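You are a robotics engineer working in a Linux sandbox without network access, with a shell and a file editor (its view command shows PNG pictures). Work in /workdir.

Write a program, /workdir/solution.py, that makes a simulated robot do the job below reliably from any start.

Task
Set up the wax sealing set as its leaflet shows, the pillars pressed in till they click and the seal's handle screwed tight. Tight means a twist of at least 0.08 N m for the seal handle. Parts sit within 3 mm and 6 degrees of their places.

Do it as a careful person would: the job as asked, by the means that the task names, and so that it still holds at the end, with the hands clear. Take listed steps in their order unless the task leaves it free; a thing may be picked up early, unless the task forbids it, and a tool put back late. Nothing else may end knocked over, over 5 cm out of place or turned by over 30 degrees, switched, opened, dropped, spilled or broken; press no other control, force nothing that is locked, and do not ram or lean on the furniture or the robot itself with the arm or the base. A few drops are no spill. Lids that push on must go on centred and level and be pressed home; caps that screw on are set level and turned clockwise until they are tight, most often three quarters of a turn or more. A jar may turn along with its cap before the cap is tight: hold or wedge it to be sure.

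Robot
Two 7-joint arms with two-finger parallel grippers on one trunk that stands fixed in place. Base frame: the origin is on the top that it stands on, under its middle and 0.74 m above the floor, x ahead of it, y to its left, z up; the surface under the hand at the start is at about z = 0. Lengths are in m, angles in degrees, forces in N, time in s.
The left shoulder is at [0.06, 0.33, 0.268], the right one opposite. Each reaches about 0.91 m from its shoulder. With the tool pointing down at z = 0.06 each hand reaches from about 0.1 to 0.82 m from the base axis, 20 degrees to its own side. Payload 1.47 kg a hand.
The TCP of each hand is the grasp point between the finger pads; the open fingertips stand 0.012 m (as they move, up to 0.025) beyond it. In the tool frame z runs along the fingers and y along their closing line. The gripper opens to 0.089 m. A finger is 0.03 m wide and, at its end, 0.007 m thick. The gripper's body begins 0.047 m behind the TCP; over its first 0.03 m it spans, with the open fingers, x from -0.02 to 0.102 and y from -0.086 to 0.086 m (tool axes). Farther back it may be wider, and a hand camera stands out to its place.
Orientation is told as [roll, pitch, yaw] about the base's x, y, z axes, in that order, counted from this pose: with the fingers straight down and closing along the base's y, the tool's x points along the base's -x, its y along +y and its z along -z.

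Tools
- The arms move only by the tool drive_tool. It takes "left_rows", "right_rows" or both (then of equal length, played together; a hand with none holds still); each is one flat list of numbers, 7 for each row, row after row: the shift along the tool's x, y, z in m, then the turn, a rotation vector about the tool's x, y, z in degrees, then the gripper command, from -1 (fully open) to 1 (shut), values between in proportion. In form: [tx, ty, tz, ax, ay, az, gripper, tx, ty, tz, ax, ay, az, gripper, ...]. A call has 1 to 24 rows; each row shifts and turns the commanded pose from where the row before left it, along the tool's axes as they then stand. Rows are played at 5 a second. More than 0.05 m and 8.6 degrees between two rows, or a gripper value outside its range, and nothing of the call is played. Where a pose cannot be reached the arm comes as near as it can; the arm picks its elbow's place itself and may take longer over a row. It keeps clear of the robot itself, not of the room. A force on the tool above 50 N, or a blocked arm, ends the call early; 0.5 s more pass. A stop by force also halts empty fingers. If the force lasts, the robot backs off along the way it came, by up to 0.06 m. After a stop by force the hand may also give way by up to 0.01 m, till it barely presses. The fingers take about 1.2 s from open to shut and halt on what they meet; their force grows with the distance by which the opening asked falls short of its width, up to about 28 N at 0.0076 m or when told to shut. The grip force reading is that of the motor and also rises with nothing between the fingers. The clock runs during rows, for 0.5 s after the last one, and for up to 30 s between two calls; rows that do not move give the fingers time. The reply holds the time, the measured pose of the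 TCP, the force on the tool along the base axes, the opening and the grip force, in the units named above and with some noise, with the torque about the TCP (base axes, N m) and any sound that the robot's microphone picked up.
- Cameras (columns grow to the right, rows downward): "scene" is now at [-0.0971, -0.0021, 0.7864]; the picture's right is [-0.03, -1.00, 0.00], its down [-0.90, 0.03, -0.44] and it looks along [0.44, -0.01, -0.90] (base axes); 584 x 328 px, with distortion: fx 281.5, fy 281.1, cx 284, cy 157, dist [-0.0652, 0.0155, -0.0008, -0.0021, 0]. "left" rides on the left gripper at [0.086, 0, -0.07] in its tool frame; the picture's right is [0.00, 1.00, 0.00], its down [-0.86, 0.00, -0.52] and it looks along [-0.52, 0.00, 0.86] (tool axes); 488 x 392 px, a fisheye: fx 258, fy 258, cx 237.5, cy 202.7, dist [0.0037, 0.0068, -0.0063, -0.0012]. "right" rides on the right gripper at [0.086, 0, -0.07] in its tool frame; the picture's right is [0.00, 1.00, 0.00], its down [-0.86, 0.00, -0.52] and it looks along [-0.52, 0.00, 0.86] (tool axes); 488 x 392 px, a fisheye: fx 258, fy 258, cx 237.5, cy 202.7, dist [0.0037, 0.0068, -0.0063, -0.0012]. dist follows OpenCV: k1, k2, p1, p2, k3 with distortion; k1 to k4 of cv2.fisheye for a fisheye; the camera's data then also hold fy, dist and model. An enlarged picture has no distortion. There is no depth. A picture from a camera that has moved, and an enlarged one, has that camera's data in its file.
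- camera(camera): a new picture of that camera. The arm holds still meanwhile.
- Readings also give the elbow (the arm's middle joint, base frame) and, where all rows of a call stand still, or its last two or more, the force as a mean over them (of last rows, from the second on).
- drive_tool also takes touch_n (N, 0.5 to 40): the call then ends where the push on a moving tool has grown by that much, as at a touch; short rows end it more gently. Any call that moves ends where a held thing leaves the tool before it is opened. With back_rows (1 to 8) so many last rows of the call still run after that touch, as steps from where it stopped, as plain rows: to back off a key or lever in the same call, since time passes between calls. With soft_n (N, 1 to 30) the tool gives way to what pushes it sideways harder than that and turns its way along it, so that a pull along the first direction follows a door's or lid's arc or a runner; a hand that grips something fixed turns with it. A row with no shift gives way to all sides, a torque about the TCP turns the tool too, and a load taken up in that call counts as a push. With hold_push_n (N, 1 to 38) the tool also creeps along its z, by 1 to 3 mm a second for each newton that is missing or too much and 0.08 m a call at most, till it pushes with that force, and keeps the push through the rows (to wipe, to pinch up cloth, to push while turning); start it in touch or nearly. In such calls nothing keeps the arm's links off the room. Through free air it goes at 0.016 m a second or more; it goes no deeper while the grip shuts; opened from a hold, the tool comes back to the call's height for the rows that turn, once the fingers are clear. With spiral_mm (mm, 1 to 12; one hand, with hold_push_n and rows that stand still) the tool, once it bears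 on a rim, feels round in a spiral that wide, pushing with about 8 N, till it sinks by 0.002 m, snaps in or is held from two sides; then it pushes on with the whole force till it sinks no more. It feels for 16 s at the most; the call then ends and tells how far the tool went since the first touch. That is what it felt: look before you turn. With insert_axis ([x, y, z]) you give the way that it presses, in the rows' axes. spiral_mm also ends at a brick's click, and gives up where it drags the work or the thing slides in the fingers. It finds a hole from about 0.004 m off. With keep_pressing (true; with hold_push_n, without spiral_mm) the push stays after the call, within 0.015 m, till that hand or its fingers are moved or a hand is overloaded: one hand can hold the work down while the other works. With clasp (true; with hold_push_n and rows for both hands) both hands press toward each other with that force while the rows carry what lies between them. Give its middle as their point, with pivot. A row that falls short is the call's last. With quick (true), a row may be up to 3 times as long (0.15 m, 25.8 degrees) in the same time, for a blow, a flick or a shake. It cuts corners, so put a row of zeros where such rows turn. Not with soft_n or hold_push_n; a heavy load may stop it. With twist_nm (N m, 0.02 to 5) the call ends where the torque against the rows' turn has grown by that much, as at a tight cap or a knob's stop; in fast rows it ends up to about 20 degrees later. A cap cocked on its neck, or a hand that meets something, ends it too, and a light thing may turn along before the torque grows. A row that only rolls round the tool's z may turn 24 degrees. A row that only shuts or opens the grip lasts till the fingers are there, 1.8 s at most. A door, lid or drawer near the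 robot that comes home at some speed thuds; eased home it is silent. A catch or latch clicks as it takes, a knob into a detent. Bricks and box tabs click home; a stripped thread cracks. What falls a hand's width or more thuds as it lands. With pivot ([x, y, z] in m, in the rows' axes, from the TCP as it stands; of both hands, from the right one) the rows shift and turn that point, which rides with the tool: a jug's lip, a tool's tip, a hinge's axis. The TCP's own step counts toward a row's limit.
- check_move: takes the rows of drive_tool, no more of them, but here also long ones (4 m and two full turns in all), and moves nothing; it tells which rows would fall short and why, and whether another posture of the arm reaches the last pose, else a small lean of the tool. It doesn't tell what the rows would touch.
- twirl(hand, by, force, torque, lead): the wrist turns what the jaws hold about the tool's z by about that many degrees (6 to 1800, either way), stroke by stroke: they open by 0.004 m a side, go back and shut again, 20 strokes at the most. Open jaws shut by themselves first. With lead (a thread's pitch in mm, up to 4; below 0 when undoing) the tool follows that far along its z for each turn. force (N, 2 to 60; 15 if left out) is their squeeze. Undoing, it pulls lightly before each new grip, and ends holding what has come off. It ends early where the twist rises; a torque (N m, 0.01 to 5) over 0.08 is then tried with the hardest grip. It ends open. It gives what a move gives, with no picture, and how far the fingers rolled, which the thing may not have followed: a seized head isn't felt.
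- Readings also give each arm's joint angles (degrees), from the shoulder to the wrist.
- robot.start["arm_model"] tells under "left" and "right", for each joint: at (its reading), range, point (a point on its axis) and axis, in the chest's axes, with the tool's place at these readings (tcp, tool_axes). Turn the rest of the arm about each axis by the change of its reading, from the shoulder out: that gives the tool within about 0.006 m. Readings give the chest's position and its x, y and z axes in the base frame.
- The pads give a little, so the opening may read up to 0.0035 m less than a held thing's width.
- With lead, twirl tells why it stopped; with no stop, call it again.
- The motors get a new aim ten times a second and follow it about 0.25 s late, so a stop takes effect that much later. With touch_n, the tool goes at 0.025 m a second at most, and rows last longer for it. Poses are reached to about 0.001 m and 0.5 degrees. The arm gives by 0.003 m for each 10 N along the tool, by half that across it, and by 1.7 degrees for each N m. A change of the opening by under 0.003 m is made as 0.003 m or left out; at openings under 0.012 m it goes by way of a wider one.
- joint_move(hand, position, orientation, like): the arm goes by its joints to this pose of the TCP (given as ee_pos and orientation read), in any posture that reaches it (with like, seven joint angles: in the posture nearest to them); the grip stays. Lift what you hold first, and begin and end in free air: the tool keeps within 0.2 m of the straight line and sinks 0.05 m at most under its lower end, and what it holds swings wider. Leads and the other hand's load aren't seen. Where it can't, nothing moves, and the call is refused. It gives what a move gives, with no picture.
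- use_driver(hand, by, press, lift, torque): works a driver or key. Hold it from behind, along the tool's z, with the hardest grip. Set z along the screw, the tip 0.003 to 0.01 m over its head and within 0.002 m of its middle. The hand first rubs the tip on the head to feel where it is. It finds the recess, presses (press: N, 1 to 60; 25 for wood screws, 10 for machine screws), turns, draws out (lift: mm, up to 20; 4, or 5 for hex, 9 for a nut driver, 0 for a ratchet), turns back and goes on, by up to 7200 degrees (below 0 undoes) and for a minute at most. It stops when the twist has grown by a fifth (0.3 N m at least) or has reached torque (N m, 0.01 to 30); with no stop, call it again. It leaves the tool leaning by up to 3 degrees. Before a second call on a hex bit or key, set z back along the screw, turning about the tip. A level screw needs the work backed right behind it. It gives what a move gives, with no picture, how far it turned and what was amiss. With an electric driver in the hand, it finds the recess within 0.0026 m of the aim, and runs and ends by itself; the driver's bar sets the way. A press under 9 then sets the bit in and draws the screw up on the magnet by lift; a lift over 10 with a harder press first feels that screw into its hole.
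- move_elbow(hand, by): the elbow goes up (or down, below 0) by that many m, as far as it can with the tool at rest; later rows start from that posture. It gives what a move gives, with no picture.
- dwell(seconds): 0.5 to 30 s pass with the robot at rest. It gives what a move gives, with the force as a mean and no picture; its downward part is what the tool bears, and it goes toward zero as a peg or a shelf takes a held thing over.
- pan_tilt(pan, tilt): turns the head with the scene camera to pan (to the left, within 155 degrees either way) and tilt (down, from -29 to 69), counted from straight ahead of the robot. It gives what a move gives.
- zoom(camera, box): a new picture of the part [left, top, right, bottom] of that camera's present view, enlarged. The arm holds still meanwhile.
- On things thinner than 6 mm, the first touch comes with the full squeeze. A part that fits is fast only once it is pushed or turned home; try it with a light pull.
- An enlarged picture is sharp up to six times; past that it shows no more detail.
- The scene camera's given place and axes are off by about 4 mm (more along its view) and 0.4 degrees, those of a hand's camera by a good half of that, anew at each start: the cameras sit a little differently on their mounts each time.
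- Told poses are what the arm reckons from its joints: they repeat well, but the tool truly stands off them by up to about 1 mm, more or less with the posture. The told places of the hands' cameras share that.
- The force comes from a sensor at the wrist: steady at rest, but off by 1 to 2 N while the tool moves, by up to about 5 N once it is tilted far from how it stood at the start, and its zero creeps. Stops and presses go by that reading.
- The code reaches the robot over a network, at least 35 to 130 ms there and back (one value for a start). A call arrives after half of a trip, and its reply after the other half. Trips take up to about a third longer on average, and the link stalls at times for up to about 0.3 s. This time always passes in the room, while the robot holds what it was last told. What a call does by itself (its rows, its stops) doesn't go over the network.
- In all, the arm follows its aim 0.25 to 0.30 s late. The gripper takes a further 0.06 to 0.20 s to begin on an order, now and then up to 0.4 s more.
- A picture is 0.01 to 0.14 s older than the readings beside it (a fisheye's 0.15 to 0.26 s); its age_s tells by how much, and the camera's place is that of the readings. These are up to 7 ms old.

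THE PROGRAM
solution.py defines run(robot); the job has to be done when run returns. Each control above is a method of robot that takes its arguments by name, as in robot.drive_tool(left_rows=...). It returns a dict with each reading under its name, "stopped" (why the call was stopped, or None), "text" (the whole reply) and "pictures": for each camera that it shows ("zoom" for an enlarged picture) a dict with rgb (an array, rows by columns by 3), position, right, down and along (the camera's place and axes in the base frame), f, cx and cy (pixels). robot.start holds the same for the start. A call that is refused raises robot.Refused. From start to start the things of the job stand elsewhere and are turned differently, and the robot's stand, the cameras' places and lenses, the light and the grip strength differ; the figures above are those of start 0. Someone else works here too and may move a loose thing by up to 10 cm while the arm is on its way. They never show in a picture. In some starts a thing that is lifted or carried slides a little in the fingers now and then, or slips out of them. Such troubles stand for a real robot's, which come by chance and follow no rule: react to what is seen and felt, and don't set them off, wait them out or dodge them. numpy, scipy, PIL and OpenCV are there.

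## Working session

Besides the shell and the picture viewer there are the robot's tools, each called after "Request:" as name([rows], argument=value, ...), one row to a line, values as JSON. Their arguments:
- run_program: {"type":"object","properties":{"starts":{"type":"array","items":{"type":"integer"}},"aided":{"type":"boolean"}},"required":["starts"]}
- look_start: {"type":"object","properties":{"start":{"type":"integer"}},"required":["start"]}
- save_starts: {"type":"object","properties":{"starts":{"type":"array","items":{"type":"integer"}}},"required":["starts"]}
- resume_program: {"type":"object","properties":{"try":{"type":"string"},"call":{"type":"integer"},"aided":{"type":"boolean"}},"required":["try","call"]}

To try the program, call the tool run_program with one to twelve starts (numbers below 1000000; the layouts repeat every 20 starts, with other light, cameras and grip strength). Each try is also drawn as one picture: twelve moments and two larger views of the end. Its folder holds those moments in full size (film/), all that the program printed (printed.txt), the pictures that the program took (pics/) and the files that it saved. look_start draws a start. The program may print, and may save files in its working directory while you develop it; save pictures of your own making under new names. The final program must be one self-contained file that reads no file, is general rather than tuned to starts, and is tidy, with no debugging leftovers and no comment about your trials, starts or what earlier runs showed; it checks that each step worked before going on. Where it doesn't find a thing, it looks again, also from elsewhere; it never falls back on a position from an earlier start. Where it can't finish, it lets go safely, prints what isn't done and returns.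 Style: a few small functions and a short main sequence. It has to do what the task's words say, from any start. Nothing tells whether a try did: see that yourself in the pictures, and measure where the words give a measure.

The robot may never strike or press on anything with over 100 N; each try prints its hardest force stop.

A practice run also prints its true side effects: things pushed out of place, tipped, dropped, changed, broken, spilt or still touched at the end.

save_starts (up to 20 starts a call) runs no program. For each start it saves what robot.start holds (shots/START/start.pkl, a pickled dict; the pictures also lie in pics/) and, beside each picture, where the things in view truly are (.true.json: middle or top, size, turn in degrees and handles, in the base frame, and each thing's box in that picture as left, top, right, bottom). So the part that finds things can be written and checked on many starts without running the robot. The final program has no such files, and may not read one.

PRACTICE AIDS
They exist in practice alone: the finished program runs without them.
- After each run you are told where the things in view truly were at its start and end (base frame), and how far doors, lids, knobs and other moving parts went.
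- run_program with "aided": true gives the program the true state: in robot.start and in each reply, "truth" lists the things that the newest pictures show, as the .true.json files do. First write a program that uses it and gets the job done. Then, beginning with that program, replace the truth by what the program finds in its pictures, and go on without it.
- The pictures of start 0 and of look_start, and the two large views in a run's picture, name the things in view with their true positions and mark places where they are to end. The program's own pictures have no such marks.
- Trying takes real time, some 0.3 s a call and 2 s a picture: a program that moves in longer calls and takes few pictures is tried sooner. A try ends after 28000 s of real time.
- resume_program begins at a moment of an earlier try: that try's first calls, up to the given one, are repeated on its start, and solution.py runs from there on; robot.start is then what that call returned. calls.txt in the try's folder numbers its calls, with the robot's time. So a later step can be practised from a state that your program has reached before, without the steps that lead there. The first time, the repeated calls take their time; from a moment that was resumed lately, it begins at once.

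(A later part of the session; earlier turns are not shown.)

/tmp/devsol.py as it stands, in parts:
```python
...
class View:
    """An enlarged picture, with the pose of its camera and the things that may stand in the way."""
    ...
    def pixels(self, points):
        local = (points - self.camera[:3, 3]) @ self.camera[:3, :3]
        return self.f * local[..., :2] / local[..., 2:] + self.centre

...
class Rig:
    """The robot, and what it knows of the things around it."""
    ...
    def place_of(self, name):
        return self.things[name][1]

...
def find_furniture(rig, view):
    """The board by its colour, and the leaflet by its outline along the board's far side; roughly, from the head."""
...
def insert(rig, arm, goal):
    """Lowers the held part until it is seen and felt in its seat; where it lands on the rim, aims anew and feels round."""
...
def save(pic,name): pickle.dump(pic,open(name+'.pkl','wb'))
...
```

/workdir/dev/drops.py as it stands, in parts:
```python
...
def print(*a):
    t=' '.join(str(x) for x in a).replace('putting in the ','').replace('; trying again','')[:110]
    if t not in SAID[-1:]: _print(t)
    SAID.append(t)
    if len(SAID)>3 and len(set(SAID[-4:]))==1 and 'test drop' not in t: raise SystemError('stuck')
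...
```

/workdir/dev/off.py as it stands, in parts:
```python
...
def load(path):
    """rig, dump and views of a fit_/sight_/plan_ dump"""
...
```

Request:
run_program(starts=[68,69,70,71,74,76,78,79,81,83])

```text
start 68: the program ran to its end; ended at 1173 s after 561 calls; force stops 0; side effects: none; picture: runs/055_start68/film.png
truly, at the start (base frame, m): slate foot middle [0.324, -0.024, 0.018], turned -90.0 degrees; tea light middle [0.312, 0.298, 0.013], turned -151.0 degrees; stove plate middle [0.304, 0.21, 0.02], turned -90.0 degrees; melting spoon middle [0.404, -0.224, 0.023], turned -90.0 degrees; seal die middle [0.211, -0.11, 0.016], turned -119.0 degrees; brass pillar middle [0.404, 0.246, 0.046], turned -90.0 degrees; brass pillar middle [0.404, 0.201, 0.046], turned -90.0 degrees; brass pillar middle [0.404, 0.156, 0.046], turned -90.0 degrees; brass pillar middle [0.404, 0.111, 0.046], turned -90.0 degrees; seal handle middle [0.289, -0.412, 0.011], turned -124.0 degrees; sealing leaflet middle [0.591, -0.049, 0.133], turned -90.0 degrees; sealing project board middle [0.344, -0.024, 0.012], turned -90.0 degrees; painting cloth middle [0.361, 0.457, 0.02], its own corners [[0.343, 0.454, 0.001], [0.302, 0.376, 0.007], [0.406, 0.427, 0.001], [0.456, 0.563, 0.018]], 29% lying open
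truly, at the end (base frame, m): slate foot middle [0.324, -0.024, 0.018], turned -90.0 degrees; tea light middle [0.323, 0.01, 0.031], turned 161.0 degrees; stove plate middle [0.324, 0.01, 0.08], turned 90.0 degrees; melting spoon middle [0.324, 0.049, 0.083], turned 90.0 degrees; seal die middle [0.324, -0.082, 0.036], turned -180.0 degrees; brass pillar middle [0.343, 0.042, 0.052], turned -152.0 degrees; brass pillar middle [0.305, -0.022, 0.052], turned -90.0 degrees; brass pillar middle [0.305, 0.042, 0.052], turned 88.0 degrees; brass pillar middle [0.343, -0.022, 0.052], turned -96.0 degrees; seal handle middle [0.324, -0.082, 0.071], turned -107.0 degrees; painting cloth middle [0.361, 0.457, 0.02], its own corners [[0.343, 0.454, 0.001], [0.302, 0.376, 0.007], [0.406, 0.427, 0.001], [0.456, 0.563, 0.018]], 29% lying open
The set stands as its leaflet shows.

start 69: the program ran to its end; ended at 1419 s after 706 calls; force stops 0; side effects: none; picture: runs/055_start69/film.png
truly, at the start (base frame, m): slate foot middle [0.297, -0.146, 0.018], turned 67.0 degrees; tea light middle [0.108, -0.172, 0.012], turned 127.0 degrees; stove plate middle [0.204, 0.11, 0.02], turned -90.0 degrees; melting spoon middle [0.372, -0.319, 0.009], turned -93.0 degrees; seal die middle [0.202, -0.318, 0.02], turned 99.0 degrees; brass pillar middle [0.304, 0.146, 0.046], turned -90.0 degrees; brass pillar middle [0.304, 0.101, 0.046], turned -90.0 degrees; brass pillar middle [0.304, 0.056, 0.046], turned -90.0 degrees; brass pillar middle [0.304, 0.011, 0.046], turned -90.0 degrees; seal handle middle [0.236, -0.476, 0.011], turned 141.0 degrees; sealing leaflet middle [0.519, -0.089, 0.133], turned -91.0 degrees; sealing project board middle [0.244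, -0.124, 0.012], turned -90.0 degrees; painting cloth middle [0.261, 0.357, 0.02], its own corners [[0.243, 0.354, 0.001], [0.202, 0.276, 0.007], [0.306, 0.327, 0.001], [0.355, 0.463, 0.018]], 29% lying open
truly, at the end (base frame, m): slate foot middle [0.297, -0.146, 0.018], turned 67.0 degrees; tea light middle [0.283, -0.177, 0.031], turned 45.0 degrees; stove plate middle [0.284, -0.177, 0.08], turned -113.0 degrees; melting spoon middle [0.269, -0.214, 0.083], turned -113.0 degrees; seal die middle [0.32, -0.093, 0.036], turned 157.0 degrees; brass pillar middle [0.289, -0.214, 0.052], turned 97.0 degrees; brass pillar middle [0.279, -0.14, 0.052], turned -78.0 degrees; brass pillar middle [0.254, -0.199, 0.052], turned 105.0 degrees; brass pillar middle [0.314, -0.155, 0.052], turned -77.0 degrees; seal handle middle [0.32, -0.093, 0.071], turned 121.0 degrees; painting cloth middle [0.261, 0.357, 0.02], its own corners [[0.243, 0.354, 0.001], [0.202, 0.276, 0.007], [0.306, 0.327, 0.001], [0.355, 0.463, 0.018]], 29% lying open; address label middle [0.237, 0.582, 0.075], turned -90.0 degrees; label feeder middle [0.275, 0.582, 0.038], turned -90.0 degrees; sealing leaflet middle [0.519, -0.089, 0.133], turned -91.0 degrees
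putting in the die: the left hand was stopped: stopped in row 6 (left hand): the held thing left the tool; the commanded pose is now the measured one; trying again
putting in the die: no hand gets over the die; trying again
The set stands as its leaflet shows.

start 70: the program ran to its end; ended at 1016 s after 520 calls; force stops 0; side effects: none; picture: runs/055_start70/film.png
truly, at the start (base frame, m): slate foot middle [0.326, -0.04, 0.018], turned -88.0 degrees; tea light middle [0.404, 0.286, 0.013], turned -140.0 degrees; stove plate middle [0.3, 0.193, 0.02], turned -88.0 degrees; melting spoon middle [0.453, 0.015, 0.015], turned 81.0 degrees; seal die middle [0.254, -0.187, 0.02], turned -113.0 degrees; brass pillar middle [0.399, 0.232, 0.046], turned -88.0 degrees; brass pillar middle [0.4, 0.187, 0.046], turned -88.0 degrees; brass pillar middle [0.401, 0.142, 0.046], turned -88.0 degrees; brass pillar middle [0.402, 0.097, 0.046], turned -88.0 degrees; seal handle middle [0.304, -0.214, 0.019], turned -147.0 degrees; sealing project board middle [0.346, -0.039, 0.012], turned -88.0 degrees; sealing leaflet middle [0.609, 0.023, 0.133], turned -87.0 degrees; painting cloth middle [0.361, 0.457, 0.02], its own corners [[0.343, 0.454, 0.001], [0.302, 0.376, 0.007], [0.406, 0.427, 0.001], [0.455, 0.563, 0.018]], 29% lying open
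truly, at the end (base frame, m): slate foot middle [0.326, -0.04, 0.018], turned -89.0 degrees; tea light middle [0.325, -0.007, 0.031], turned 130.0 degrees; stove plate middle [0.325, -0.006, 0.08], turned -88.0 degrees; melting spoon middle [0.324, 0.034, 0.083], turned 92.0 degrees; seal die middle [0.328, -0.099, 0.036], turned -178.0 degrees; brass pillar middle [0.307, -0.039, 0.052], turned -83.0 degrees; brass pillar middle [0.343, 0.026, 0.052], turned -143.0 degrees; brass pillar middle [0.305, 0.025, 0.052], turned 100.0 degrees; brass pillar middle [0.345, -0.038, 0.052], turned -94.0 degrees; seal handle middle [0.328, -0.099, 0.071], turned 149.0 degrees; painting cloth middle [0.361, 0.457, 0.02], its own corners [[0.343, 0.454, 0.001], [0.302, 0.376, 0.007], [0.406, 0.427, 0.001], [0.455, 0.563, 0.018]], 29% lying open
The set stands as its leaflet shows.

start 71: the program ran to its end; ended at 1183 s after 617 calls; force stops 0; side effects: none; picture: runs/055_start71/film.png
truly, at the start (base frame, m): slate foot middle [0.255, -0.12, 0.018], turned 143.0 degrees; tea light middle [0.211, 0.049, 0.016], turned -91.0 degrees; stove plate middle [0.212, 0.143, 0.02], turned -91.0 degrees; melting spoon middle [0.306, -0.292, 0.023], turned -91.0 degrees; seal die middle [0.194, -0.389, 0.02], turned -158.0 degrees; brass pillar middle [0.313, 0.177, 0.046], turned -91.0 degrees; brass pillar middle [0.312, 0.132, 0.046], turned -91.0 degrees; brass pillar middle [0.312, 0.087, 0.046], turned -91.0 degrees; brass pillar middle [0.311, 0.042, 0.046], turned -91.0 degrees; seal handle middle [0.196, -0.297, 0.019], turned 134.0 degrees; sealing leaflet middle [0.505, -0.11, 0.133], turned -91.0 degrees; sealing project board middle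 [0.249, -0.092, 0.012], turned -91.0 degrees; painting cloth middle [0.261, 0.407, 0.02], its own corners [[0.243, 0.404, 0.001], [0.202, 0.326, 0.007], [0.306, 0.377, 0.001], [0.355, 0.513, 0.018]], 29% lying open
truly, at the end (base frame, m): slate foot middle [0.255, -0.12, 0.018], turned 143.0 degrees; tea light middle [0.281, -0.141, 0.031], turned 179.0 degrees; stove plate middle [0.282, -0.14, 0.08], turned 143.0 degrees; melting spoon middle [0.315, -0.164, 0.083], turned -37.0 degrees; seal die middle [0.208, -0.085, 0.036], turned -37.0 degrees; brass pillar middle [0.296, -0.175, 0.052], turned -102.0 degrees; brass pillar middle [0.268, -0.106, 0.052], turned 82.0 degrees; brass pillar middle [0.245, -0.136, 0.052], turned -93.0 degrees; brass pillar middle [0.319, -0.145, 0.052], turned 74.0 degrees; seal handle middle [0.208, -0.085, 0.071], turned -150.0 degrees; painting cloth middle [0.261, 0.407, 0.02], its own corners [[0.243, 0.404, 0.001], [0.202, 0.326, 0.007], [0.306, 0.377, 0.001], [0.355, 0.513, 0.018]], 29% lying open; sealing leaflet middle [0.505, -0.11, 0.133], turned -91.0 degrees; address label middle [0.237, 0.632, 0.075], turned -90.0 degrees
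The set stands as its leaflet shows.

start 74: the program ran to its end; ended at 1093 s after 567 calls; force stops 0; side effects: none; picture: runs/055_start74/film.png
truly, at the start (base frame, m): slate foot middle [0.274, -0.124, 0.018], turned -90.0 degrees; tea light middle [0.254, 0.016, 0.016], turned -90.0 degrees; stove plate middle [0.254, 0.11, 0.02], turned -90.0 degrees; melting spoon middle [0.377, -0.151, 0.015], turned 73.0 degrees; seal die middle [0.193, -0.165, 0.02], turned 55.0 degrees; brass pillar middle [0.354, 0.146, 0.046], turned -90.0 degrees; brass pillar middle [0.354, 0.101, 0.046], turned -90.0 degrees; brass pillar middle [0.354, 0.056, 0.046], turned -90.0 degrees; brass pillar middle [0.354, 0.011, 0.046], turned -90.0 degrees; seal handle middle [0.339, -0.377, 0.019], turned 40.0 degrees; sealing leaflet middle [0.534, -0.174, 0.133], turned -92.0 degrees; sealing project board middle [0.294, -0.124, 0.012], turned -90.0 degrees; painting cloth middle [0.311, 0.357, 0.02], its own corners [[0.293, 0.354, 0.001], [0.252, 0.276, 0.007], [0.356, 0.327, 0.001], [0.405, 0.463, 0.018]], 29% lying open
truly, at the end (base frame, m): slate foot middle [0.274, -0.124, 0.018], turned -90.0 degrees; tea light middle [0.274, -0.09, 0.031], turned -85.0 degrees; stove plate middle [0.274, -0.089, 0.08], turned 90.0 degrees; melting spoon middle [0.274, -0.049, 0.083], turned 90.0 degrees; seal die middle [0.274, -0.182, 0.036], turned 1.0 degrees; brass pillar middle [0.255, -0.122, 0.052], turned 83.0 degrees; brass pillar middle [0.293, -0.122, 0.052], turned 85.0 degrees; brass pillar middle [0.255, -0.058, 0.052], turned -86.0 degrees; brass pillar middle [0.293, -0.058, 0.052], turned -90.0 degrees; seal handle middle [0.274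, -0.182, 0.071], turned -158.0 degrees; sealing leaflet middle [0.534, -0.174, 0.133], turned -92.0 degrees; painting cloth middle [0.311, 0.357, 0.02], its own corners [[0.293, 0.354, 0.001], [0.252, 0.276, 0.007], [0.356, 0.327, 0.001], [0.405, 0.463, 0.018]], 29% lying open; address label middle [0.287, 0.582, 0.075], turned -90.0 degrees; label feeder middle [0.325, 0.582, 0.038], turned -90.0 degrees
The set stands as its leaflet shows.

start 76: the program ran to its end; ended at 322 s after 131 calls; force stops 16, the hardest at 94 N; side effects: none; picture: runs/055_start76/film.png
truly, at the start (base frame, m): slate foot middle [0.263, 0.052, 0.018], turned -21.0 degrees; tea light middle [0.344, 0.375, 0.013], turned 124.0 degrees; stove plate middle [0.207, 0.287, 0.02], turned -90.0 degrees; melting spoon middle [0.304, -0.147, 0.023], turned -90.0 degrees; seal die middle [0.164, -0.246, 0.02], turned 152.0 degrees; brass pillar middle [0.307, 0.323, 0.046], turned -90.0 degrees; brass pillar middle [0.307, 0.278, 0.046], turned -90.0 degrees; brass pillar middle [0.306, 0.233, 0.046], turned -90.0 degrees; brass pillar middle [0.306, 0.188, 0.046], turned -90.0 degrees; seal handle middle [0.362, -0.197, 0.017], turned -22.0 degrees; sealing leaflet middle [0.508, 0.068, 0.133], turned -91.0 degrees; sealing project board middle [0.245, 0.053, 0.012], turned -90.0 degrees; painting cloth middle [0.261, 0.557, 0.02], its own corners [[0.243, 0.554, 0.001], [0.202, 0.476, 0.007], [0.306, 0.527, 0.001], [0.355, 0.663, 0.018]], 29% lying open
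truly, at the end (base frame, m): slate foot middle [0.263, 0.052, 0.018], turned -21.0 degrees; tea light middle [0.344, 0.375, 0.013], turned 124.0 degrees; stove plate middle [0.207, 0.287, 0.02], turned -90.0 degrees; melting spoon middle [0.304, -0.147, 0.023], turned -90.0 degrees; seal die middle [0.164, -0.246, 0.02], turned 152.0 degrees; brass pillar middle [0.307, 0.323, 0.046], turned -90.0 degrees; brass pillar middle [0.307, 0.278, 0.046], turned -90.0 degrees; brass pillar middle [0.306, 0.233, 0.046], turned -90.0 degrees; brass pillar middle [0.306, 0.188, 0.046], turned -90.0 degrees; seal handle middle [0.362, -0.197, 0.017], turned -22.0 degrees; painting cloth middle [0.261, 0.557, 0.02], its own corners [[0.243, 0.554, 0.001], [0.202, 0.476, 0.007], [0.306, 0.527, 0.001], [0.355, 0.663, 0.018]], 29% lying open
truly, parts that move: brown carton back bottom flap turns from 90 (shut) to 0 (open) degrees: 0 at the start, 0 to 0 on the way, 0 at the end
ed: stopped in row 12 (left hand): the force on the tool passed its limit at 68 N (the readings are from after the stop); the commanded pose is now the measured one; trying again
finding the set: the left hand was stopped: stopped in row 12 (left hand): the force on the tool passed its limit at 85 N (the readings are from after the stop); the commanded pose is now the measured one; trying again
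finding the set: the left hand was stopped: stopped in row 16 (left hand): the force on the tool passed its limit at 94 N (the readings are from after the stop); the commanded pose is now the measured one; trying again
finding the set: the left hand was stopped: stopped in row 15 (left hand): the force on the tool passed its limit at 50 N (the readings are from after the stop); the commanded pose is now the measured one; trying again
finding the set: the left hand was stopped: stopped in row 9 (left hand): the force on the tool passed its limit at 65 N (the readings are from after the stop); the commanded pose is now the measured one; trying again
finding the set: the left hand was stopped: stopped in row 21 (left hand): the force on the tool passed its limit at 58 N (the readings are from after the stop); the commanded pose is now the measured one; trying again
finding the set: the left hand was stopped: stopped in row 7 (left hand): the force on the tool passed its limit at 76 N (the readings are from after the stop); the commanded pose is now the measured one; trying again
finding the set: the left hand was stopped: stopped in row 7 (left hand): the force on the tool passed its limit at 82 N (the readings are from after the stop); the commanded pose is now the measured one; trying again
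finding the set: the left hand was stopped: stopped in row 8 (left hand): the force on the tool passed its limit at 54 N (the readings are from after the stop); the commanded pose is now the measured one; trying again
finding the set: the left hand was stopped: stopped in row 8 (left hand): the force on the tool passed its limit at 72 N (the readings are from after the stop); the commanded pose is now the measured one; trying again
finding the set: the left hand was stopped: stopped in row 6 (left hand): the force on the tool passed its limit at 91 N (the readings are from after the stop); the commanded pose is now the measured one; trying again
Gave up: finding the set did not work out. Not done: tea light, pillar 1, pillar 2, pillar 3, pillar 4, stove plate, spoon, die, handle.

start 78: the program ran to its end; ended at 1170 s after 600 calls; force stops 0; side effects: none; picture: runs/055_start78/film.png
truly, at the start (base frame, m): slate foot middle [0.292, 0.034, 0.018], turned -178.0 degrees; tea light middle [0.341, 0.31, 0.014], turned -112.0 degrees; stove plate middle [0.263, 0.231, 0.02], turned -93.0 degrees; melting spoon middle [0.364, -0.138, 0.015], turned -31.0 degrees; seal die middle [0.393, -0.253, 0.02], turned -107.0 degrees; brass pillar middle [0.365, 0.261, 0.046], turned -93.0 degrees; brass pillar middle [0.363, 0.216, 0.046], turned -93.0 degrees; brass pillar middle [0.36, 0.172, 0.046], turned -93.0 degrees; brass pillar middle [0.357, 0.127, 0.046], turned -93.0 degrees; seal handle middle [0.238, -0.106, 0.019], turned -24.0 degrees; sealing leaflet middle [0.56, 0.05, 0.133], turned -93.0 degrees; sealing project board middle [0.29, -0.005, 0.012], turned -93.0 degrees; painting cloth middle [0.311, 0.507, 0.02], its own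 corners [[0.293, 0.504, 0.001], [0.252, 0.426, 0.007], [0.356, 0.477, 0.001], [0.405, 0.613, 0.018]], 29% lying open
truly, at the end (base frame, m): slate foot middle [0.292, 0.034, 0.018], turned -178.0 degrees; tea light middle [0.327, 0.035, 0.031], turned 164.0 degrees; stove plate middle [0.326, 0.036, 0.08], turned -178.0 degrees; melting spoon middle [0.366, 0.036, 0.083], turned 1.0 degrees; seal die middle [0.234, 0.033, 0.036], turned 1.0 degrees; brass pillar middle [0.294, 0.053, 0.052], turned -98.0 degrees; brass pillar middle [0.359, 0.017, 0.052], turned -100.0 degrees; brass pillar middle [0.358, 0.055, 0.052], turned -91.0 degrees; brass pillar middle [0.295, 0.015, 0.052], turned 83.0 degrees; seal handle middle [0.234, 0.033, 0.071], turned 54.0 degrees; painting cloth middle [0.311, 0.507, 0.02], its own corners [[0.293, 0.504, 0.001], [0.252, 0.426, 0.007], [0.356, 0.477, 0.001], [0.405, 0.613, 0.018]], 29% lying open
The set stands as its leaflet shows.

start 79: the program ran to its end; ended at 1124 s after 563 calls; force stops 0; side effects: none; picture: runs/055_start79/film.png
truly, at the start (base frame, m): slate foot middle [0.328, -0.06, 0.018], turned 162.0 degrees; tea light middle [0.326, 0.25, 0.008], turned 88.0 degrees; stove plate middle [0.246, 0.152, 0.02], turned -89.0 degrees; melting spoon middle [0.326, -0.264, 0.024], turned 105.0 degrees; seal die middle [0.183, -0.195, 0.02], turned 110.0 degrees; brass pillar middle [0.345, 0.19, 0.046], turned -89.0 degrees; brass pillar middle [0.346, 0.145, 0.046], turned -89.0 degrees; brass pillar middle [0.347, 0.1, 0.046], turned -89.0 degrees; brass pillar middle [0.347, 0.055, 0.046], turned -89.0 degrees; seal handle middle [0.399, -0.31, 0.019], turned 96.0 degrees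; sealing leaflet middle [0.56, -0.029, 0.133], turned -92.0 degrees; sealing project board middle [0.29, -0.081, 0.012], turned -89.0 degrees; painting cloth middle [0.311, 0.407, 0.02], its own corners [[0.293, 0.404, 0.001], [0.252, 0.326, 0.007], [0.356, 0.377, 0.001], [0.406, 0.513, 0.018]], 29% lying open
truly, at the end (base frame, m): slate foot middle [0.328, -0.06, 0.018], turned 162.0 degrees; tea light middle [0.361, -0.071, 0.031], turned 175.0 degrees; stove plate middle [0.361, -0.071, 0.08], turned 162.0 degrees; melting spoon middle [0.398, -0.083, 0.083], turned -18.0 degrees; seal die middle [0.273, -0.042, 0.036], turned -106.0 degrees; brass pillar middle [0.336, -0.043, 0.052], turned -175.0 degrees; brass pillar middle [0.385, -0.099, 0.052], turned -90.0 degrees; brass pillar middle [0.324, -0.079, 0.052], turned -91.0 degrees; brass pillar middle [0.397, -0.063, 0.052], turned 82.0 degrees; seal handle middle [0.273, -0.042, 0.071], turned 85.0 degrees; painting cloth middle [0.311, 0.407, 0.02], its own corners [[0.293, 0.404, 0.001], [0.252, 0.326, 0.007], [0.356, 0.377, 0.001], [0.406, 0.513, 0.018]], 29% lying open; address label middle [0.287, 0.632, 0.075], turned -90.0 degrees
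The set stands as its leaflet shows.

start 81: the program ran to its end; ended at 1205 s after 598 calls; force stops 0; side effects: none; picture: runs/055_start81/film.png
truly, at the start (base frame, m): slate foot middle [0.312, -0.04, 0.018], turned 83.0 degrees; tea light middle [0.207, -0.002, 0.016], turned -116.0 degrees; stove plate middle [0.206, 0.187, 0.02], turned -89.0 degrees; melting spoon middle [0.312, -0.246, 0.023], turned -89.0 degrees; seal die middle [0.164, -0.288, 0.02], turned -121.0 degrees; brass pillar middle [0.305, 0.224, 0.046], turned -89.0 degrees; brass pillar middle [0.306, 0.179, 0.046], turned -89.0 degrees; brass pillar middle [0.306, 0.134, 0.046], turned -89.0 degrees; brass pillar middle [0.307, 0.089, 0.046], turned -89.0 degrees; seal handle middle [0.271, -0.364, 0.015], turned -32.0 degrees; sealing leaflet middle [0.513, 0.015, 0.133], turned -88.0 degrees; sealing project board middle [0.249, -0.047, 0.012], turned -89.0 degrees; painting cloth middle [0.261, 0.457, 0.02], its own corners [[0.243, 0.454, 0.001], [0.202, 0.376, 0.007], [0.306, 0.427, 0.001], [0.356, 0.563, 0.018]], 29% lying open
truly, at the end (base frame, m): slate foot middle [0.312, -0.04, 0.018], turned 83.0 degrees; tea light middle [0.308, -0.074, 0.031], turned 177.0 degrees; stove plate middle [0.307, -0.073, 0.08], turned -97.0 degrees; melting spoon middle [0.301, -0.113, 0.083], turned -98.0 degrees; seal die middle [0.319, 0.018, 0.036], turned -6.0 degrees; brass pillar middle [0.322, -0.108, 0.052], turned -98.0 degrees; brass pillar middle [0.285, -0.103, 0.052], turned -90.0 degrees; brass pillar middle [0.33, -0.044, 0.052], turned -94.0 degrees; brass pillar middle [0.293, -0.039, 0.052], turned -94.0 degrees; seal handle middle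 [0.319, 0.018, 0.071], turned -179.0 degrees; painting cloth middle [0.261, 0.457, 0.02], its own corners [[0.243, 0.454, 0.001], [0.202, 0.376, 0.007], [0.306, 0.427, 0.001], [0.356, 0.563, 0.018]], 29% lying open
The set stands as its leaflet shows.

start 83: the program ran to its end; ended at 1377 s after 688 calls; force stops 0; side effects: none; picture: runs/055_start83/film.png
truly, at the start (base frame, m): slate foot middle [0.271, -0.022, 0.018], turned -92.0 degrees; tea light middle [0.274, 0.302, 0.012], turned -178.0 degrees; stove plate middle [0.204, 0.21, 0.02], turned -90.0 degrees; melting spoon middle [0.336, -0.219, 0.015], turned 72.0 degrees; seal die middle [0.133, -0.134, 0.02], turned -143.0 degrees; brass pillar middle [0.304, 0.246, 0.046], turned -90.0 degrees; brass pillar middle [0.304, 0.201, 0.046], turned -90.0 degrees; brass pillar middle [0.304, 0.156, 0.046], turned -90.0 degrees; brass pillar middle [0.304, 0.111, 0.046], turned -90.0 degrees; seal handle middle [0.202, -0.16, 0.019], turned 124.0 degrees; sealing leaflet middle [0.503, -0.109, 0.133], turned -87.0 degrees; sealing project board middle [0.244, -0.024, 0.012], turned -90.0 degrees; painting cloth middle [0.261, 0.457, 0.02], its own corners [[0.243, 0.454, 0.001], [0.202, 0.376, 0.007], [0.306, 0.427, 0.001], [0.356, 0.563, 0.018]], 29% lying open
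truly, at the end (base frame, m): slate foot middle [0.271, -0.022, 0.018], turned -92.0 degrees; tea light middle [0.271, 0.012, 0.031], turned -119.0 degrees; stove plate middle [0.273, 0.012, 0.08], turned -92.0 degrees; melting spoon middle [0.272, 0.051, 0.083], turned 91.0 degrees; seal die middle [0.269, -0.08, 0.036], turned -90.0 degrees; brass pillar middle [0.29, -0.021, 0.052], turned -85.0 degrees; brass pillar middle [0.292, 0.043, 0.052], turned 86.0 degrees; brass pillar middle [0.254, 0.045, 0.052], turned 83.0 degrees; brass pillar middle [0.252, -0.019, 0.052], turned -86.0 degrees; seal handle middle [0.269, -0.08, 0.071], turned 112.0 degrees; painting cloth middle [0.261, 0.457, 0.02], its own corners [[0.243, 0.454, 0.001], [0.202, 0.376, 0.007], [0.306, 0.427, 0.001], [0.356, 0.563, 0.018]], 29% lying open; sealing leaflet middle [0.503, -0.109, 0.133], turned -87.0 degrees
putting in the handle: the right hand was stopped: stopped in row 4 (right hand): the held thing left the tool; the commanded pose is now the measured one; trying again
The set stands as its leaflet shows.
```

View /workdir/runs/055_start76/film.png

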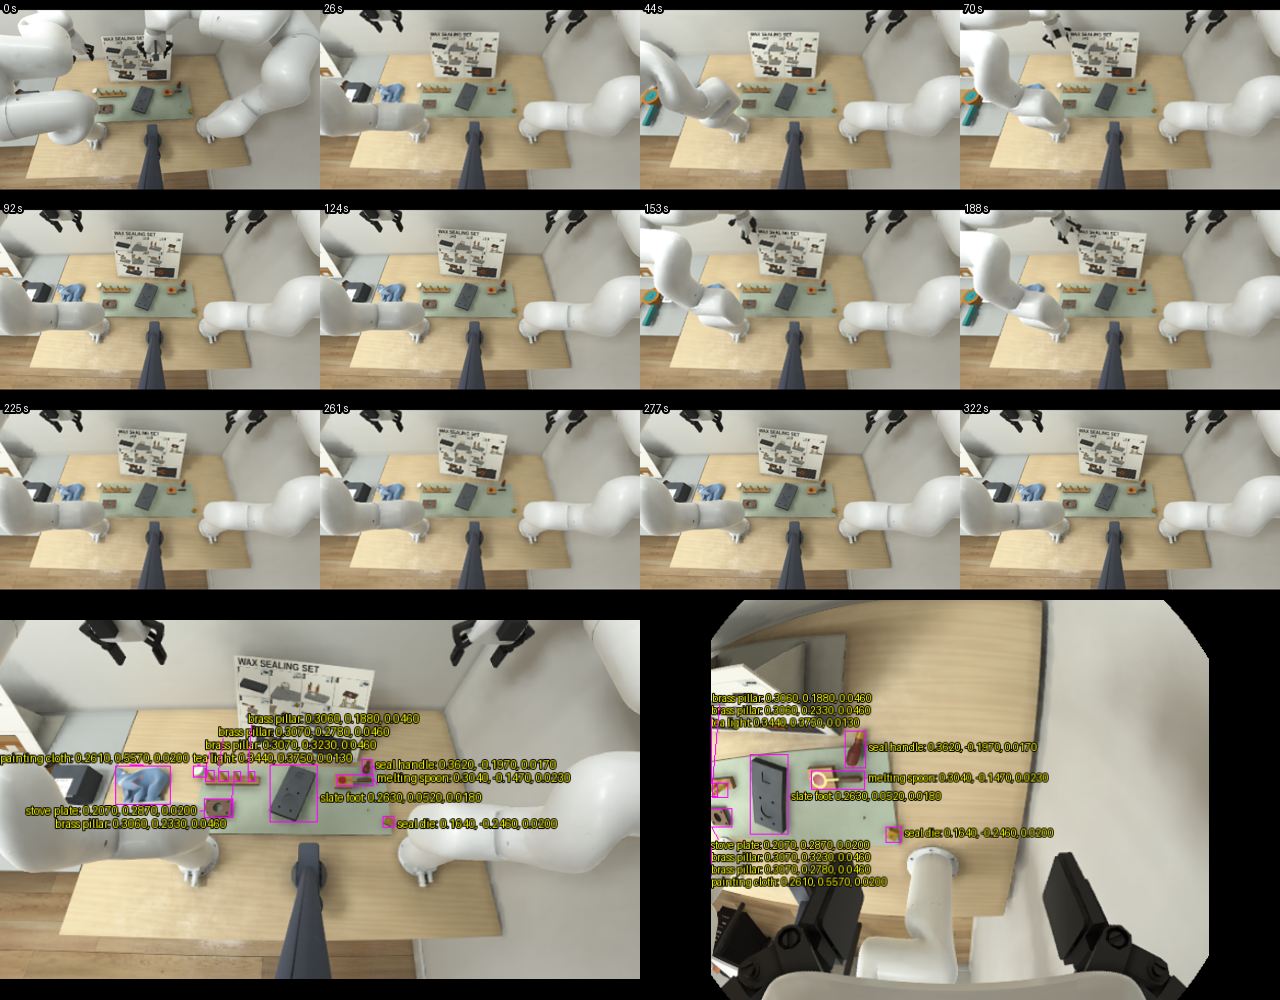

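```bash
cd /workdir && cat runs/055_start76/printed.txt | cut -c1-200 && head -40 runs/055_start76/calls.txt | awk '{printf "%s | ", $0} NR%6==0{print ""}'; ls runs/055_start76/pics | head -30; cmp solution.py /tmp/final_055.py
```

```text
finding the set: the left hand was stopped: stopped in row 3 (left hand): the force on the tool passed its limit at 68 N (the readings are from after the stop); the commanded pose is now the measured 
finding the set: the left hand was stopped: stopped in row 8 (left hand): the force on the tool passed its limit at 84 N (the readings are from after the stop); the commanded pose is now the measured 
finding the set: the left hand was stopped: stopped in row 8 (left hand): the force on the tool passed its limit at 66 N (the readings are from after the stop); the commanded pose is now the measured 
finding the set: the left hand was stopped: stopped in row 10 (left hand): the force on the tool passed its limit at 88 N (the readings are from after the stop); the commanded pose is now the measured
finding the set: the left hand was stopped: stopped in row 10 (left hand): the force on the tool passed its limit at 50 N (the readings are from after the stop); the commanded pose is now the measured
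finding the set: the left hand was stopped: stopped in row 12 (left hand): the force on the tool passed its limit at 68 N (the readings are from after the stop); the commanded pose is now the measured
finding the set: the left hand was stopped: stopped in row 12 (left hand): the force on the tool passed its limit at 85 N (the readings are from after the stop); the commanded pose is now the measured
finding the set: the left hand was stopped: stopped in row 16 (left hand): the force on the tool passed its limit at 94 N (the readings are from after the stop); the commanded pose is now the measured
finding the set: the left hand was stopped: stopped in row 15 (left hand): the force on the tool passed its limit at 50 N (the readings are from after the stop); the commanded pose is now the measured
finding the set: the left hand was stopped: stopped in row 9 (left hand): the force on the tool passed its limit at 65 N (the readings are from after the stop); the commanded pose is now the measured 
finding the set: the left hand was stopped: stopped in row 21 (left hand): the force on the tool passed its limit at 58 N (the readings are from after the stop); the commanded pose is now the measured
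finding the set: the left hand was stopped: stopped in row 7 (left hand): the force on the tool passed its limit at 76 N (the readings are from after the stop); the commanded pose is now the measured 
finding the set: the left hand was stopped: stopped in row 7 (left hand): the force on the tool passed its limit at 82 N (the readings are from after the stop); the commanded pose is now the measured 
finding the set: the left hand was stopped: stopped in row 8 (left hand): the force on the tool passed its limit at 54 N (the readings are from after the stop); the commanded pose is now the measured 
finding the set: the left hand was stopped: stopped in row 8 (left hand): the force on the tool passed its limit at 72 N (the readings are from after the stop); the commanded pose is now the measured 
finding the set: the left hand was stopped: stopped in row 6 (left hand): the force on the tool passed its limit at 91 N (the readings are from after the stop); the commanded pose is now the measured 
Gave up: finding the set did not work out. Not done: tea light, pillar 1, pillar 2, pillar 3, pillar 4, stove plate, spoon, die, handle.
1 1.9 s joint_move | 2 5.9 s drive_tool | 3 7.2 s joint_move | 4 9.4 s drive_tool | 5 14.8 s drive_tool | 6 16.0 s drive_tool | 
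7 17.1 s pan_tilt | 8 17.2 s camera | 9 17.2 s zoom | 10 25.7 s zoom | 11 25.9 s zoom | 12 26.1 s zoom | 
13 26.4 s zoom | 14 27.4 s zoom | 15 27.6 s zoom | 16 27.8 s zoom | 17 28.0 s zoom | 18 31.3 s drive_tool | 
19 32.5 s drive_tool | 20 32.6 s zoom | 21 37.7 s drive_tool | 22 37.7 s zoom | 23 40.4 s drive_tool | 24 41.8 s joint_move | 
25 43.6 s drive_tool | 26 45.5 s joint_move | 27 46.8 s drive_tool | 28 46.8 s zoom | 29 52.8 s drive_tool | 30 54.8 s drive_tool | 
31 54.9 s zoom | 32 58.6 s drive_tool | 33 59.8 s drive_tool | 34 59.8 s zoom | 35 62.1 s drive_tool | 36 63.7 s joint_move | 
37 66.7 s drive_tool | 38 68.1 s joint_move | 39 69.5 s joint_move | 40 70.7 s drive_tool | 000_left.json
000_left.png
000_right.json
000_right.png
000_scene.json
000_scene.png
010_scene.json
010_scene.png
011_zoom.json
011_zoom.png
012_zoom.json
012_zoom.png
014_zoom.json
014_zoom.png
015_zoom.json
015_zoom.png
016_zoom.json
016_zoom.png
017_zoom.json
017_zoom.png
018_zoom.json
018_zoom.png
019_zoom.json
019_zoom.png
020_zoom.json
020_zoom.png
024_zoom.json
024_zoom.png
027_zoom.json
027_zoom.png
```

```bash
cd /workdir && cat src/[a-h]_*.py dev/help.py > /tmp/devsol.py && cat > /tmp/w4.py <<'E'
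import sys,json,glob,numpy as np
from PIL import Image, ImageDraw
run='055_start76'
calls=[l.split() for l in open(f'/workdir/runs/{run}/calls.txt')]
z=dict(zip([int(c[0]) for c in calls if c[-1]=='zoom'],sorted(glob.glob(f'/workdir/runs/{run}/pics/*_zoom.png'),key=lambda f:int(f.split('/')[-1].split('_')[0]))))
print(len(z), sum(c[-1]=='zoom' for c in calls))
ks=list(z)[:16]
W=Image.new('RGB',(4*390,4*330))
for i,k in enumerate(ks):
    d=json.load(open(z[k][:-4]+'.json')); print(k,np.round(d['position'],3),np.round(d['along'],2))
    im=Image.open(z[k]).convert('RGB'); im.thumbnail((385,325)); ImageDraw.Draw(im).text((4,4),str(k),fill=(255,0,0)); W.paste(im,(390*(i%4),330*(i//4)))
W.save('/tmp/a.png')
E
python3 /tmp/w4.py; sed -n 40,131p runs/055_start76/calls.txt | awk '{printf "%s | ", $0} NR%6==0{print ""}'
```

```text
29 29
9 [-0.099 -0.     0.785] [ 0.42  0.   -0.91]
10 [-0.099 -0.     0.785] [ 0.42  0.   -0.91]
11 [-0.099 -0.     0.785] [ 0.42  0.   -0.91]
12 [0.505 0.38  0.471] [-0.52 -0.   -0.86]
13 [ 0.505 -0.38   0.47 ] [-0.52 -0.   -0.86]
14 [-0.099 -0.     0.785] [ 0.42  0.   -0.91]
15 [-0.099 -0.     0.785] [ 0.42  0.   -0.91]
16 [0.505 0.38  0.471] [-0.52 -0.   -0.86]
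17 [ 0.505 -0.38   0.47 ] [-0.52 -0.   -0.86]
20 [0.578 0.506 0.292] [-0.51 -0.   -0.86]
22 [0.418 0.548 0.292] [ 0.44 -0.26 -0.86]
28 [0.147 0.778 0.259] [ 0.45 -0.26 -0.86]
31 [0.264 0.66  0.26 ] [-0.26  0.45 -0.86]
34 [0.356 0.778 0.308] [-0.45 -0.26 -0.85]
45 [-0.099 -0.     0.785] [ 0.42  0.   -0.91]
51 [-0.099 -0.     0.785] [ 0.42  0.   -0.91]
40 70.7 s drive_tool | 41 73.3 s drive_tool | 42 74.5 s drive_tool | 43 75.6 s pan_tilt | 44 75.6 s camera | 45 75.7 s zoom | 
46 87.8 s drive_tool | 47 90.0 s drive_tool | 48 91.2 s drive_tool | 49 92.2 s pan_tilt | 50 92.3 s camera | 51 92.3 s zoom | 
52 102.6 s drive_tool | 53 105.0 s drive_tool | 54 106.2 s drive_tool | 55 107.3 s pan_tilt | 56 107.4 s camera | 57 107.4 s zoom | 
58 118.6 s drive_tool | 59 121.2 s drive_tool | 60 122.5 s drive_tool | 61 123.5 s pan_tilt | 62 123.6 s camera | 63 123.6 s zoom | 
64 134.3 s drive_tool | 65 137.0 s drive_tool | 66 138.2 s drive_tool | 67 139.2 s pan_tilt | 68 139.3 s camera | 69 139.3 s zoom | 
70 152.8 s drive_tool | 71 156.0 s drive_tool | 72 157.2 s drive_tool | 73 158.3 s pan_tilt | 74 158.3 s camera | 75 158.4 s zoom | 
76 170.0 s drive_tool | 77 173.2 s drive_tool | 78 174.4 s drive_tool | 79 175.5 s pan_tilt | 80 175.5 s camera | 81 175.6 s zoom | 
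82 188.0 s drive_tool | 83 191.8 s drive_tool | 84 193.0 s drive_tool | 85 194.1 s pan_tilt | 86 194.1 s camera | 87 194.2 s zoom | 
88 206.1 s drive_tool | 89 209.6 s drive_tool | 90 210.8 s drive_tool | 91 211.9 s pan_tilt | 92 211.9 s camera | 93 212.0 s zoom | 
94 222.8 s drive_tool | 95 225.2 s drive_tool | 96 226.4 s drive_tool | 97 227.5 s pan_tilt | 98 227.5 s camera | 99 227.6 s zoom | 
100 240.1 s drive_tool | 101 245.2 s drive_tool | 102 246.4 s drive_tool | 103 247.4 s pan_tilt | 104 247.5 s camera | 105 247.5 s zoom | 
106 257.2 s drive_tool | 107 259.2 s drive_tool | 108 260.4 s drive_tool | 109 261.5 s pan_tilt | 110 261.5 s camera | 111 261.6 s zoom | 
112 272.7 s drive_tool | 113 274.7 s drive_tool | 114 275.9 s drive_tool | 115 276.9 s pan_tilt | 116 277.0 s camera | 117 277.0 s zoom | 
118 287.9 s drive_tool | 119 290.1 s drive_tool | 120 291.2 s pan_tilt | 121 291.2 s camera | 122 291.3 s zoom | 123 302.8 s drive_tool | 
124 305.2 s drive_tool | 125 306.4 s drive_tool | 126 307.5 s pan_tilt | 127 307.5 s camera | 128 307.6 s zoom | 129 318.9 s drive_tool | 
130 320.7 s drive_tool | 131 321.9 s drive_tool | 
```

View /tmp/a.png

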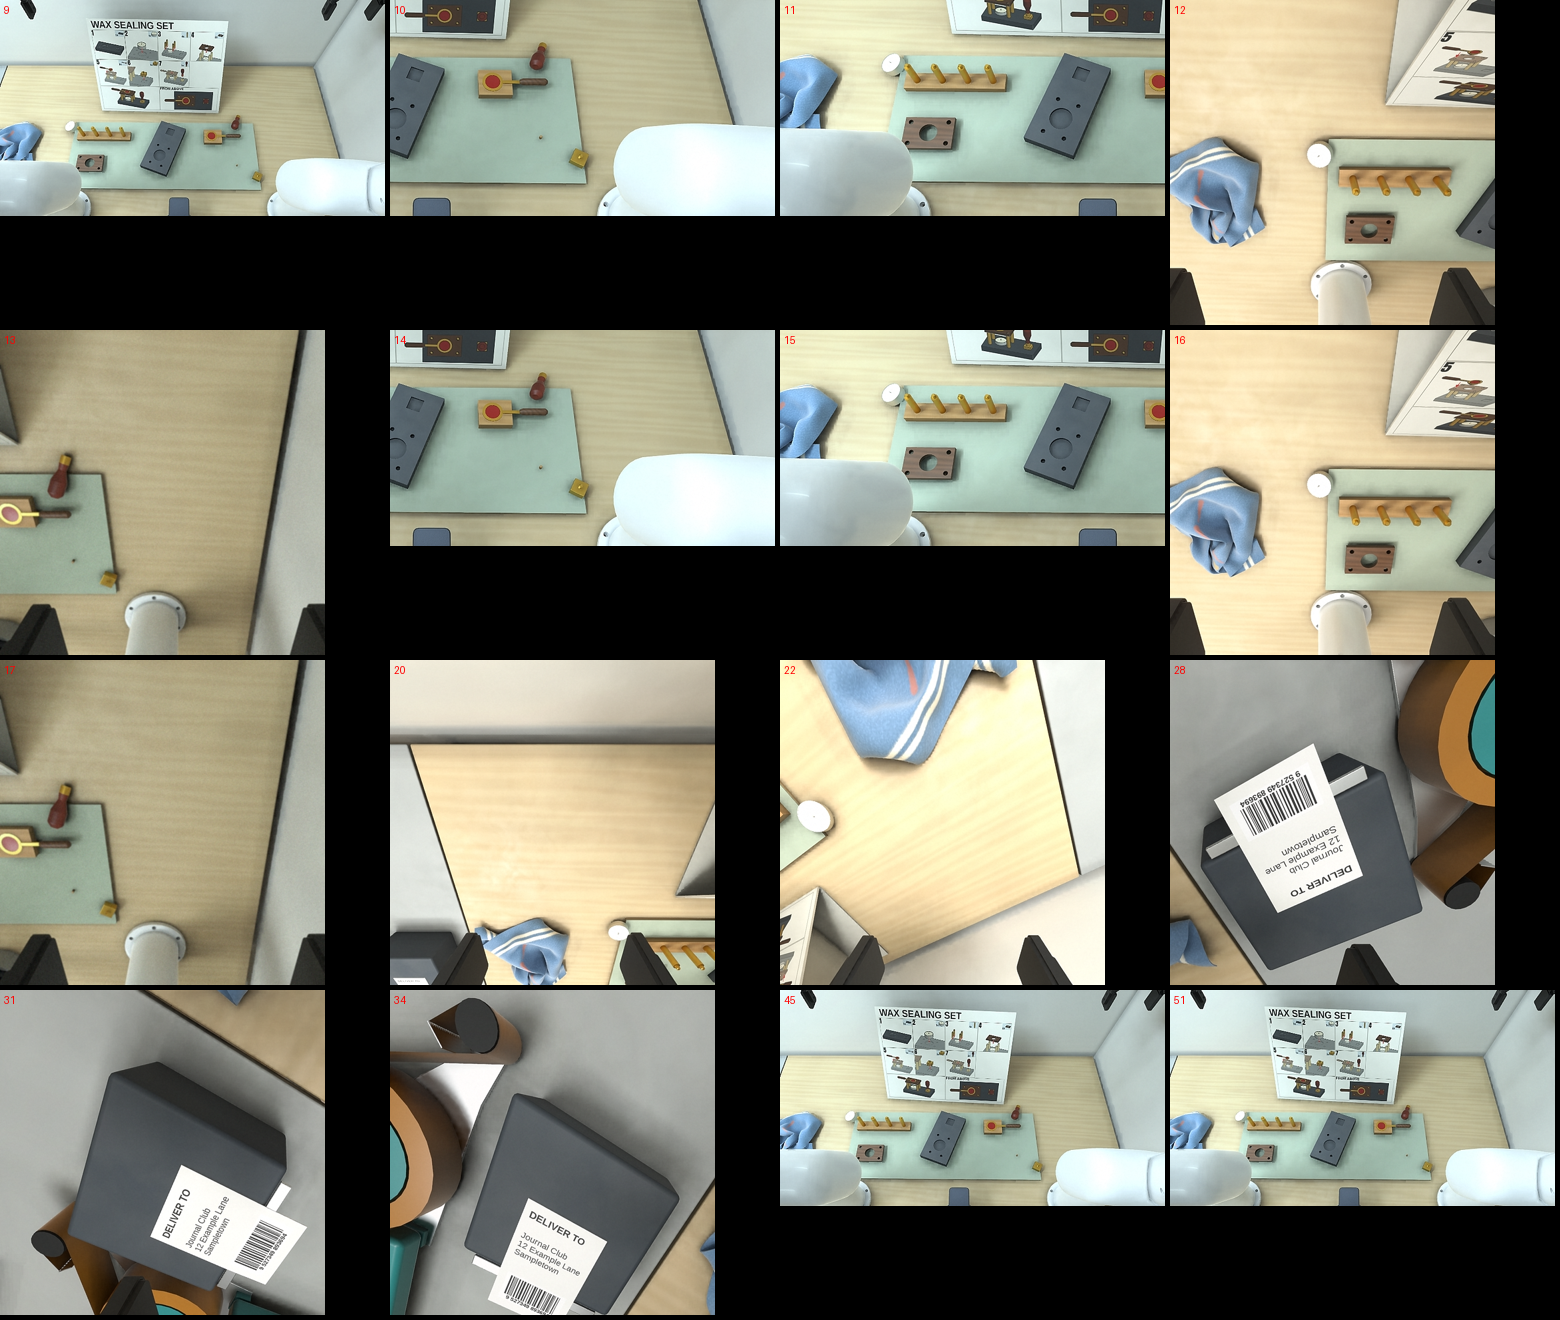

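```bash
cd /workdir && cat > /tmp/w5.py <<'E'
import sys,json,glob,pickle,numpy as np
sys.path.insert(0,'/tmp')
import devsol as S
from devsol import *
from PIL import Image
S.note=print
np.set_printoptions(suppress=True,linewidth=200,precision=3)
def pic(path):
    d=json.load(open(path[:-4]+'.json')); d={k:(np.array(v) if isinstance(v,list) else v) for k,v in d.items()}
    d['rgb']=np.array(Image.open(path).convert('RGB')); return d
class Fake:
    def __init__(s,n): s.start=pickle.load(open(f'/workdir/shots/{n}/start.pkl','rb'))
g=Rig(Fake(16))
p=pic('runs/055_start76/pics/011_zoom.png')
for i in range(4):
    v=View(p,np.eye(4),np.ones(3),[])
    find_furniture(g,v); print(g.place_of('board')[:3,3], np.degrees(np.arctan2(*g.place_of('board')[1::-1,0])), g.place_of('leaflet')[:3,3])
Image.fromarray(np.vstack([p['rgb'],np.dstack([255*v.colours[6]]*3).astype('uint8')])).save('/tmp/a.png')
light=np.log(v.rgb+4)
for n,P in dict(board=(0.2,-0.1,0.008),table=(0.5,-0.3,0),wall=(0.66,0.4,0.15),leaf=(0.42,0.27,0.03)).items():
    x,y=v.pixels(np.array(P)).astype(int); r,gg,b=light[y,x]; print(n,x,y,v.rgb[y,x],r-gg,r+b-2*gg,light[y,x].mean()-np.median(light.mean(2)))
E
python3 /tmp/w5.py
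```

```text
board 0.35
[ 0.245  0.236 -0.   ] -90.35318175400587 [0.413 0.077 0.   ]
board 0.32
[0.492 0.506 0.   ] -81.37005507111805 [0.63  0.536 0.   ]
board 0.31
[0.503 0.524 0.   ] -90.31291695745418 [0.63  0.536 0.   ]
board 0.32
[ 0.245  0.295 -0.   ] -90.21562232522136 [0.413 0.077 0.   ]
board 321 250 [155.809 181.587 167.955] -0.14954233 -0.22583485 -0.07158804
table 395 139 [184.662 181.361 147.955] 0.017647743 -0.18107224 -0.05788374
wall 101 42 [214.933 233.044 228.75 ] -0.079481125 -0.09776306 0.2158246
leaf 159 159 [231.586 251.384 248.75 ] -0.080694675 -0.0910635 0.2925806
```

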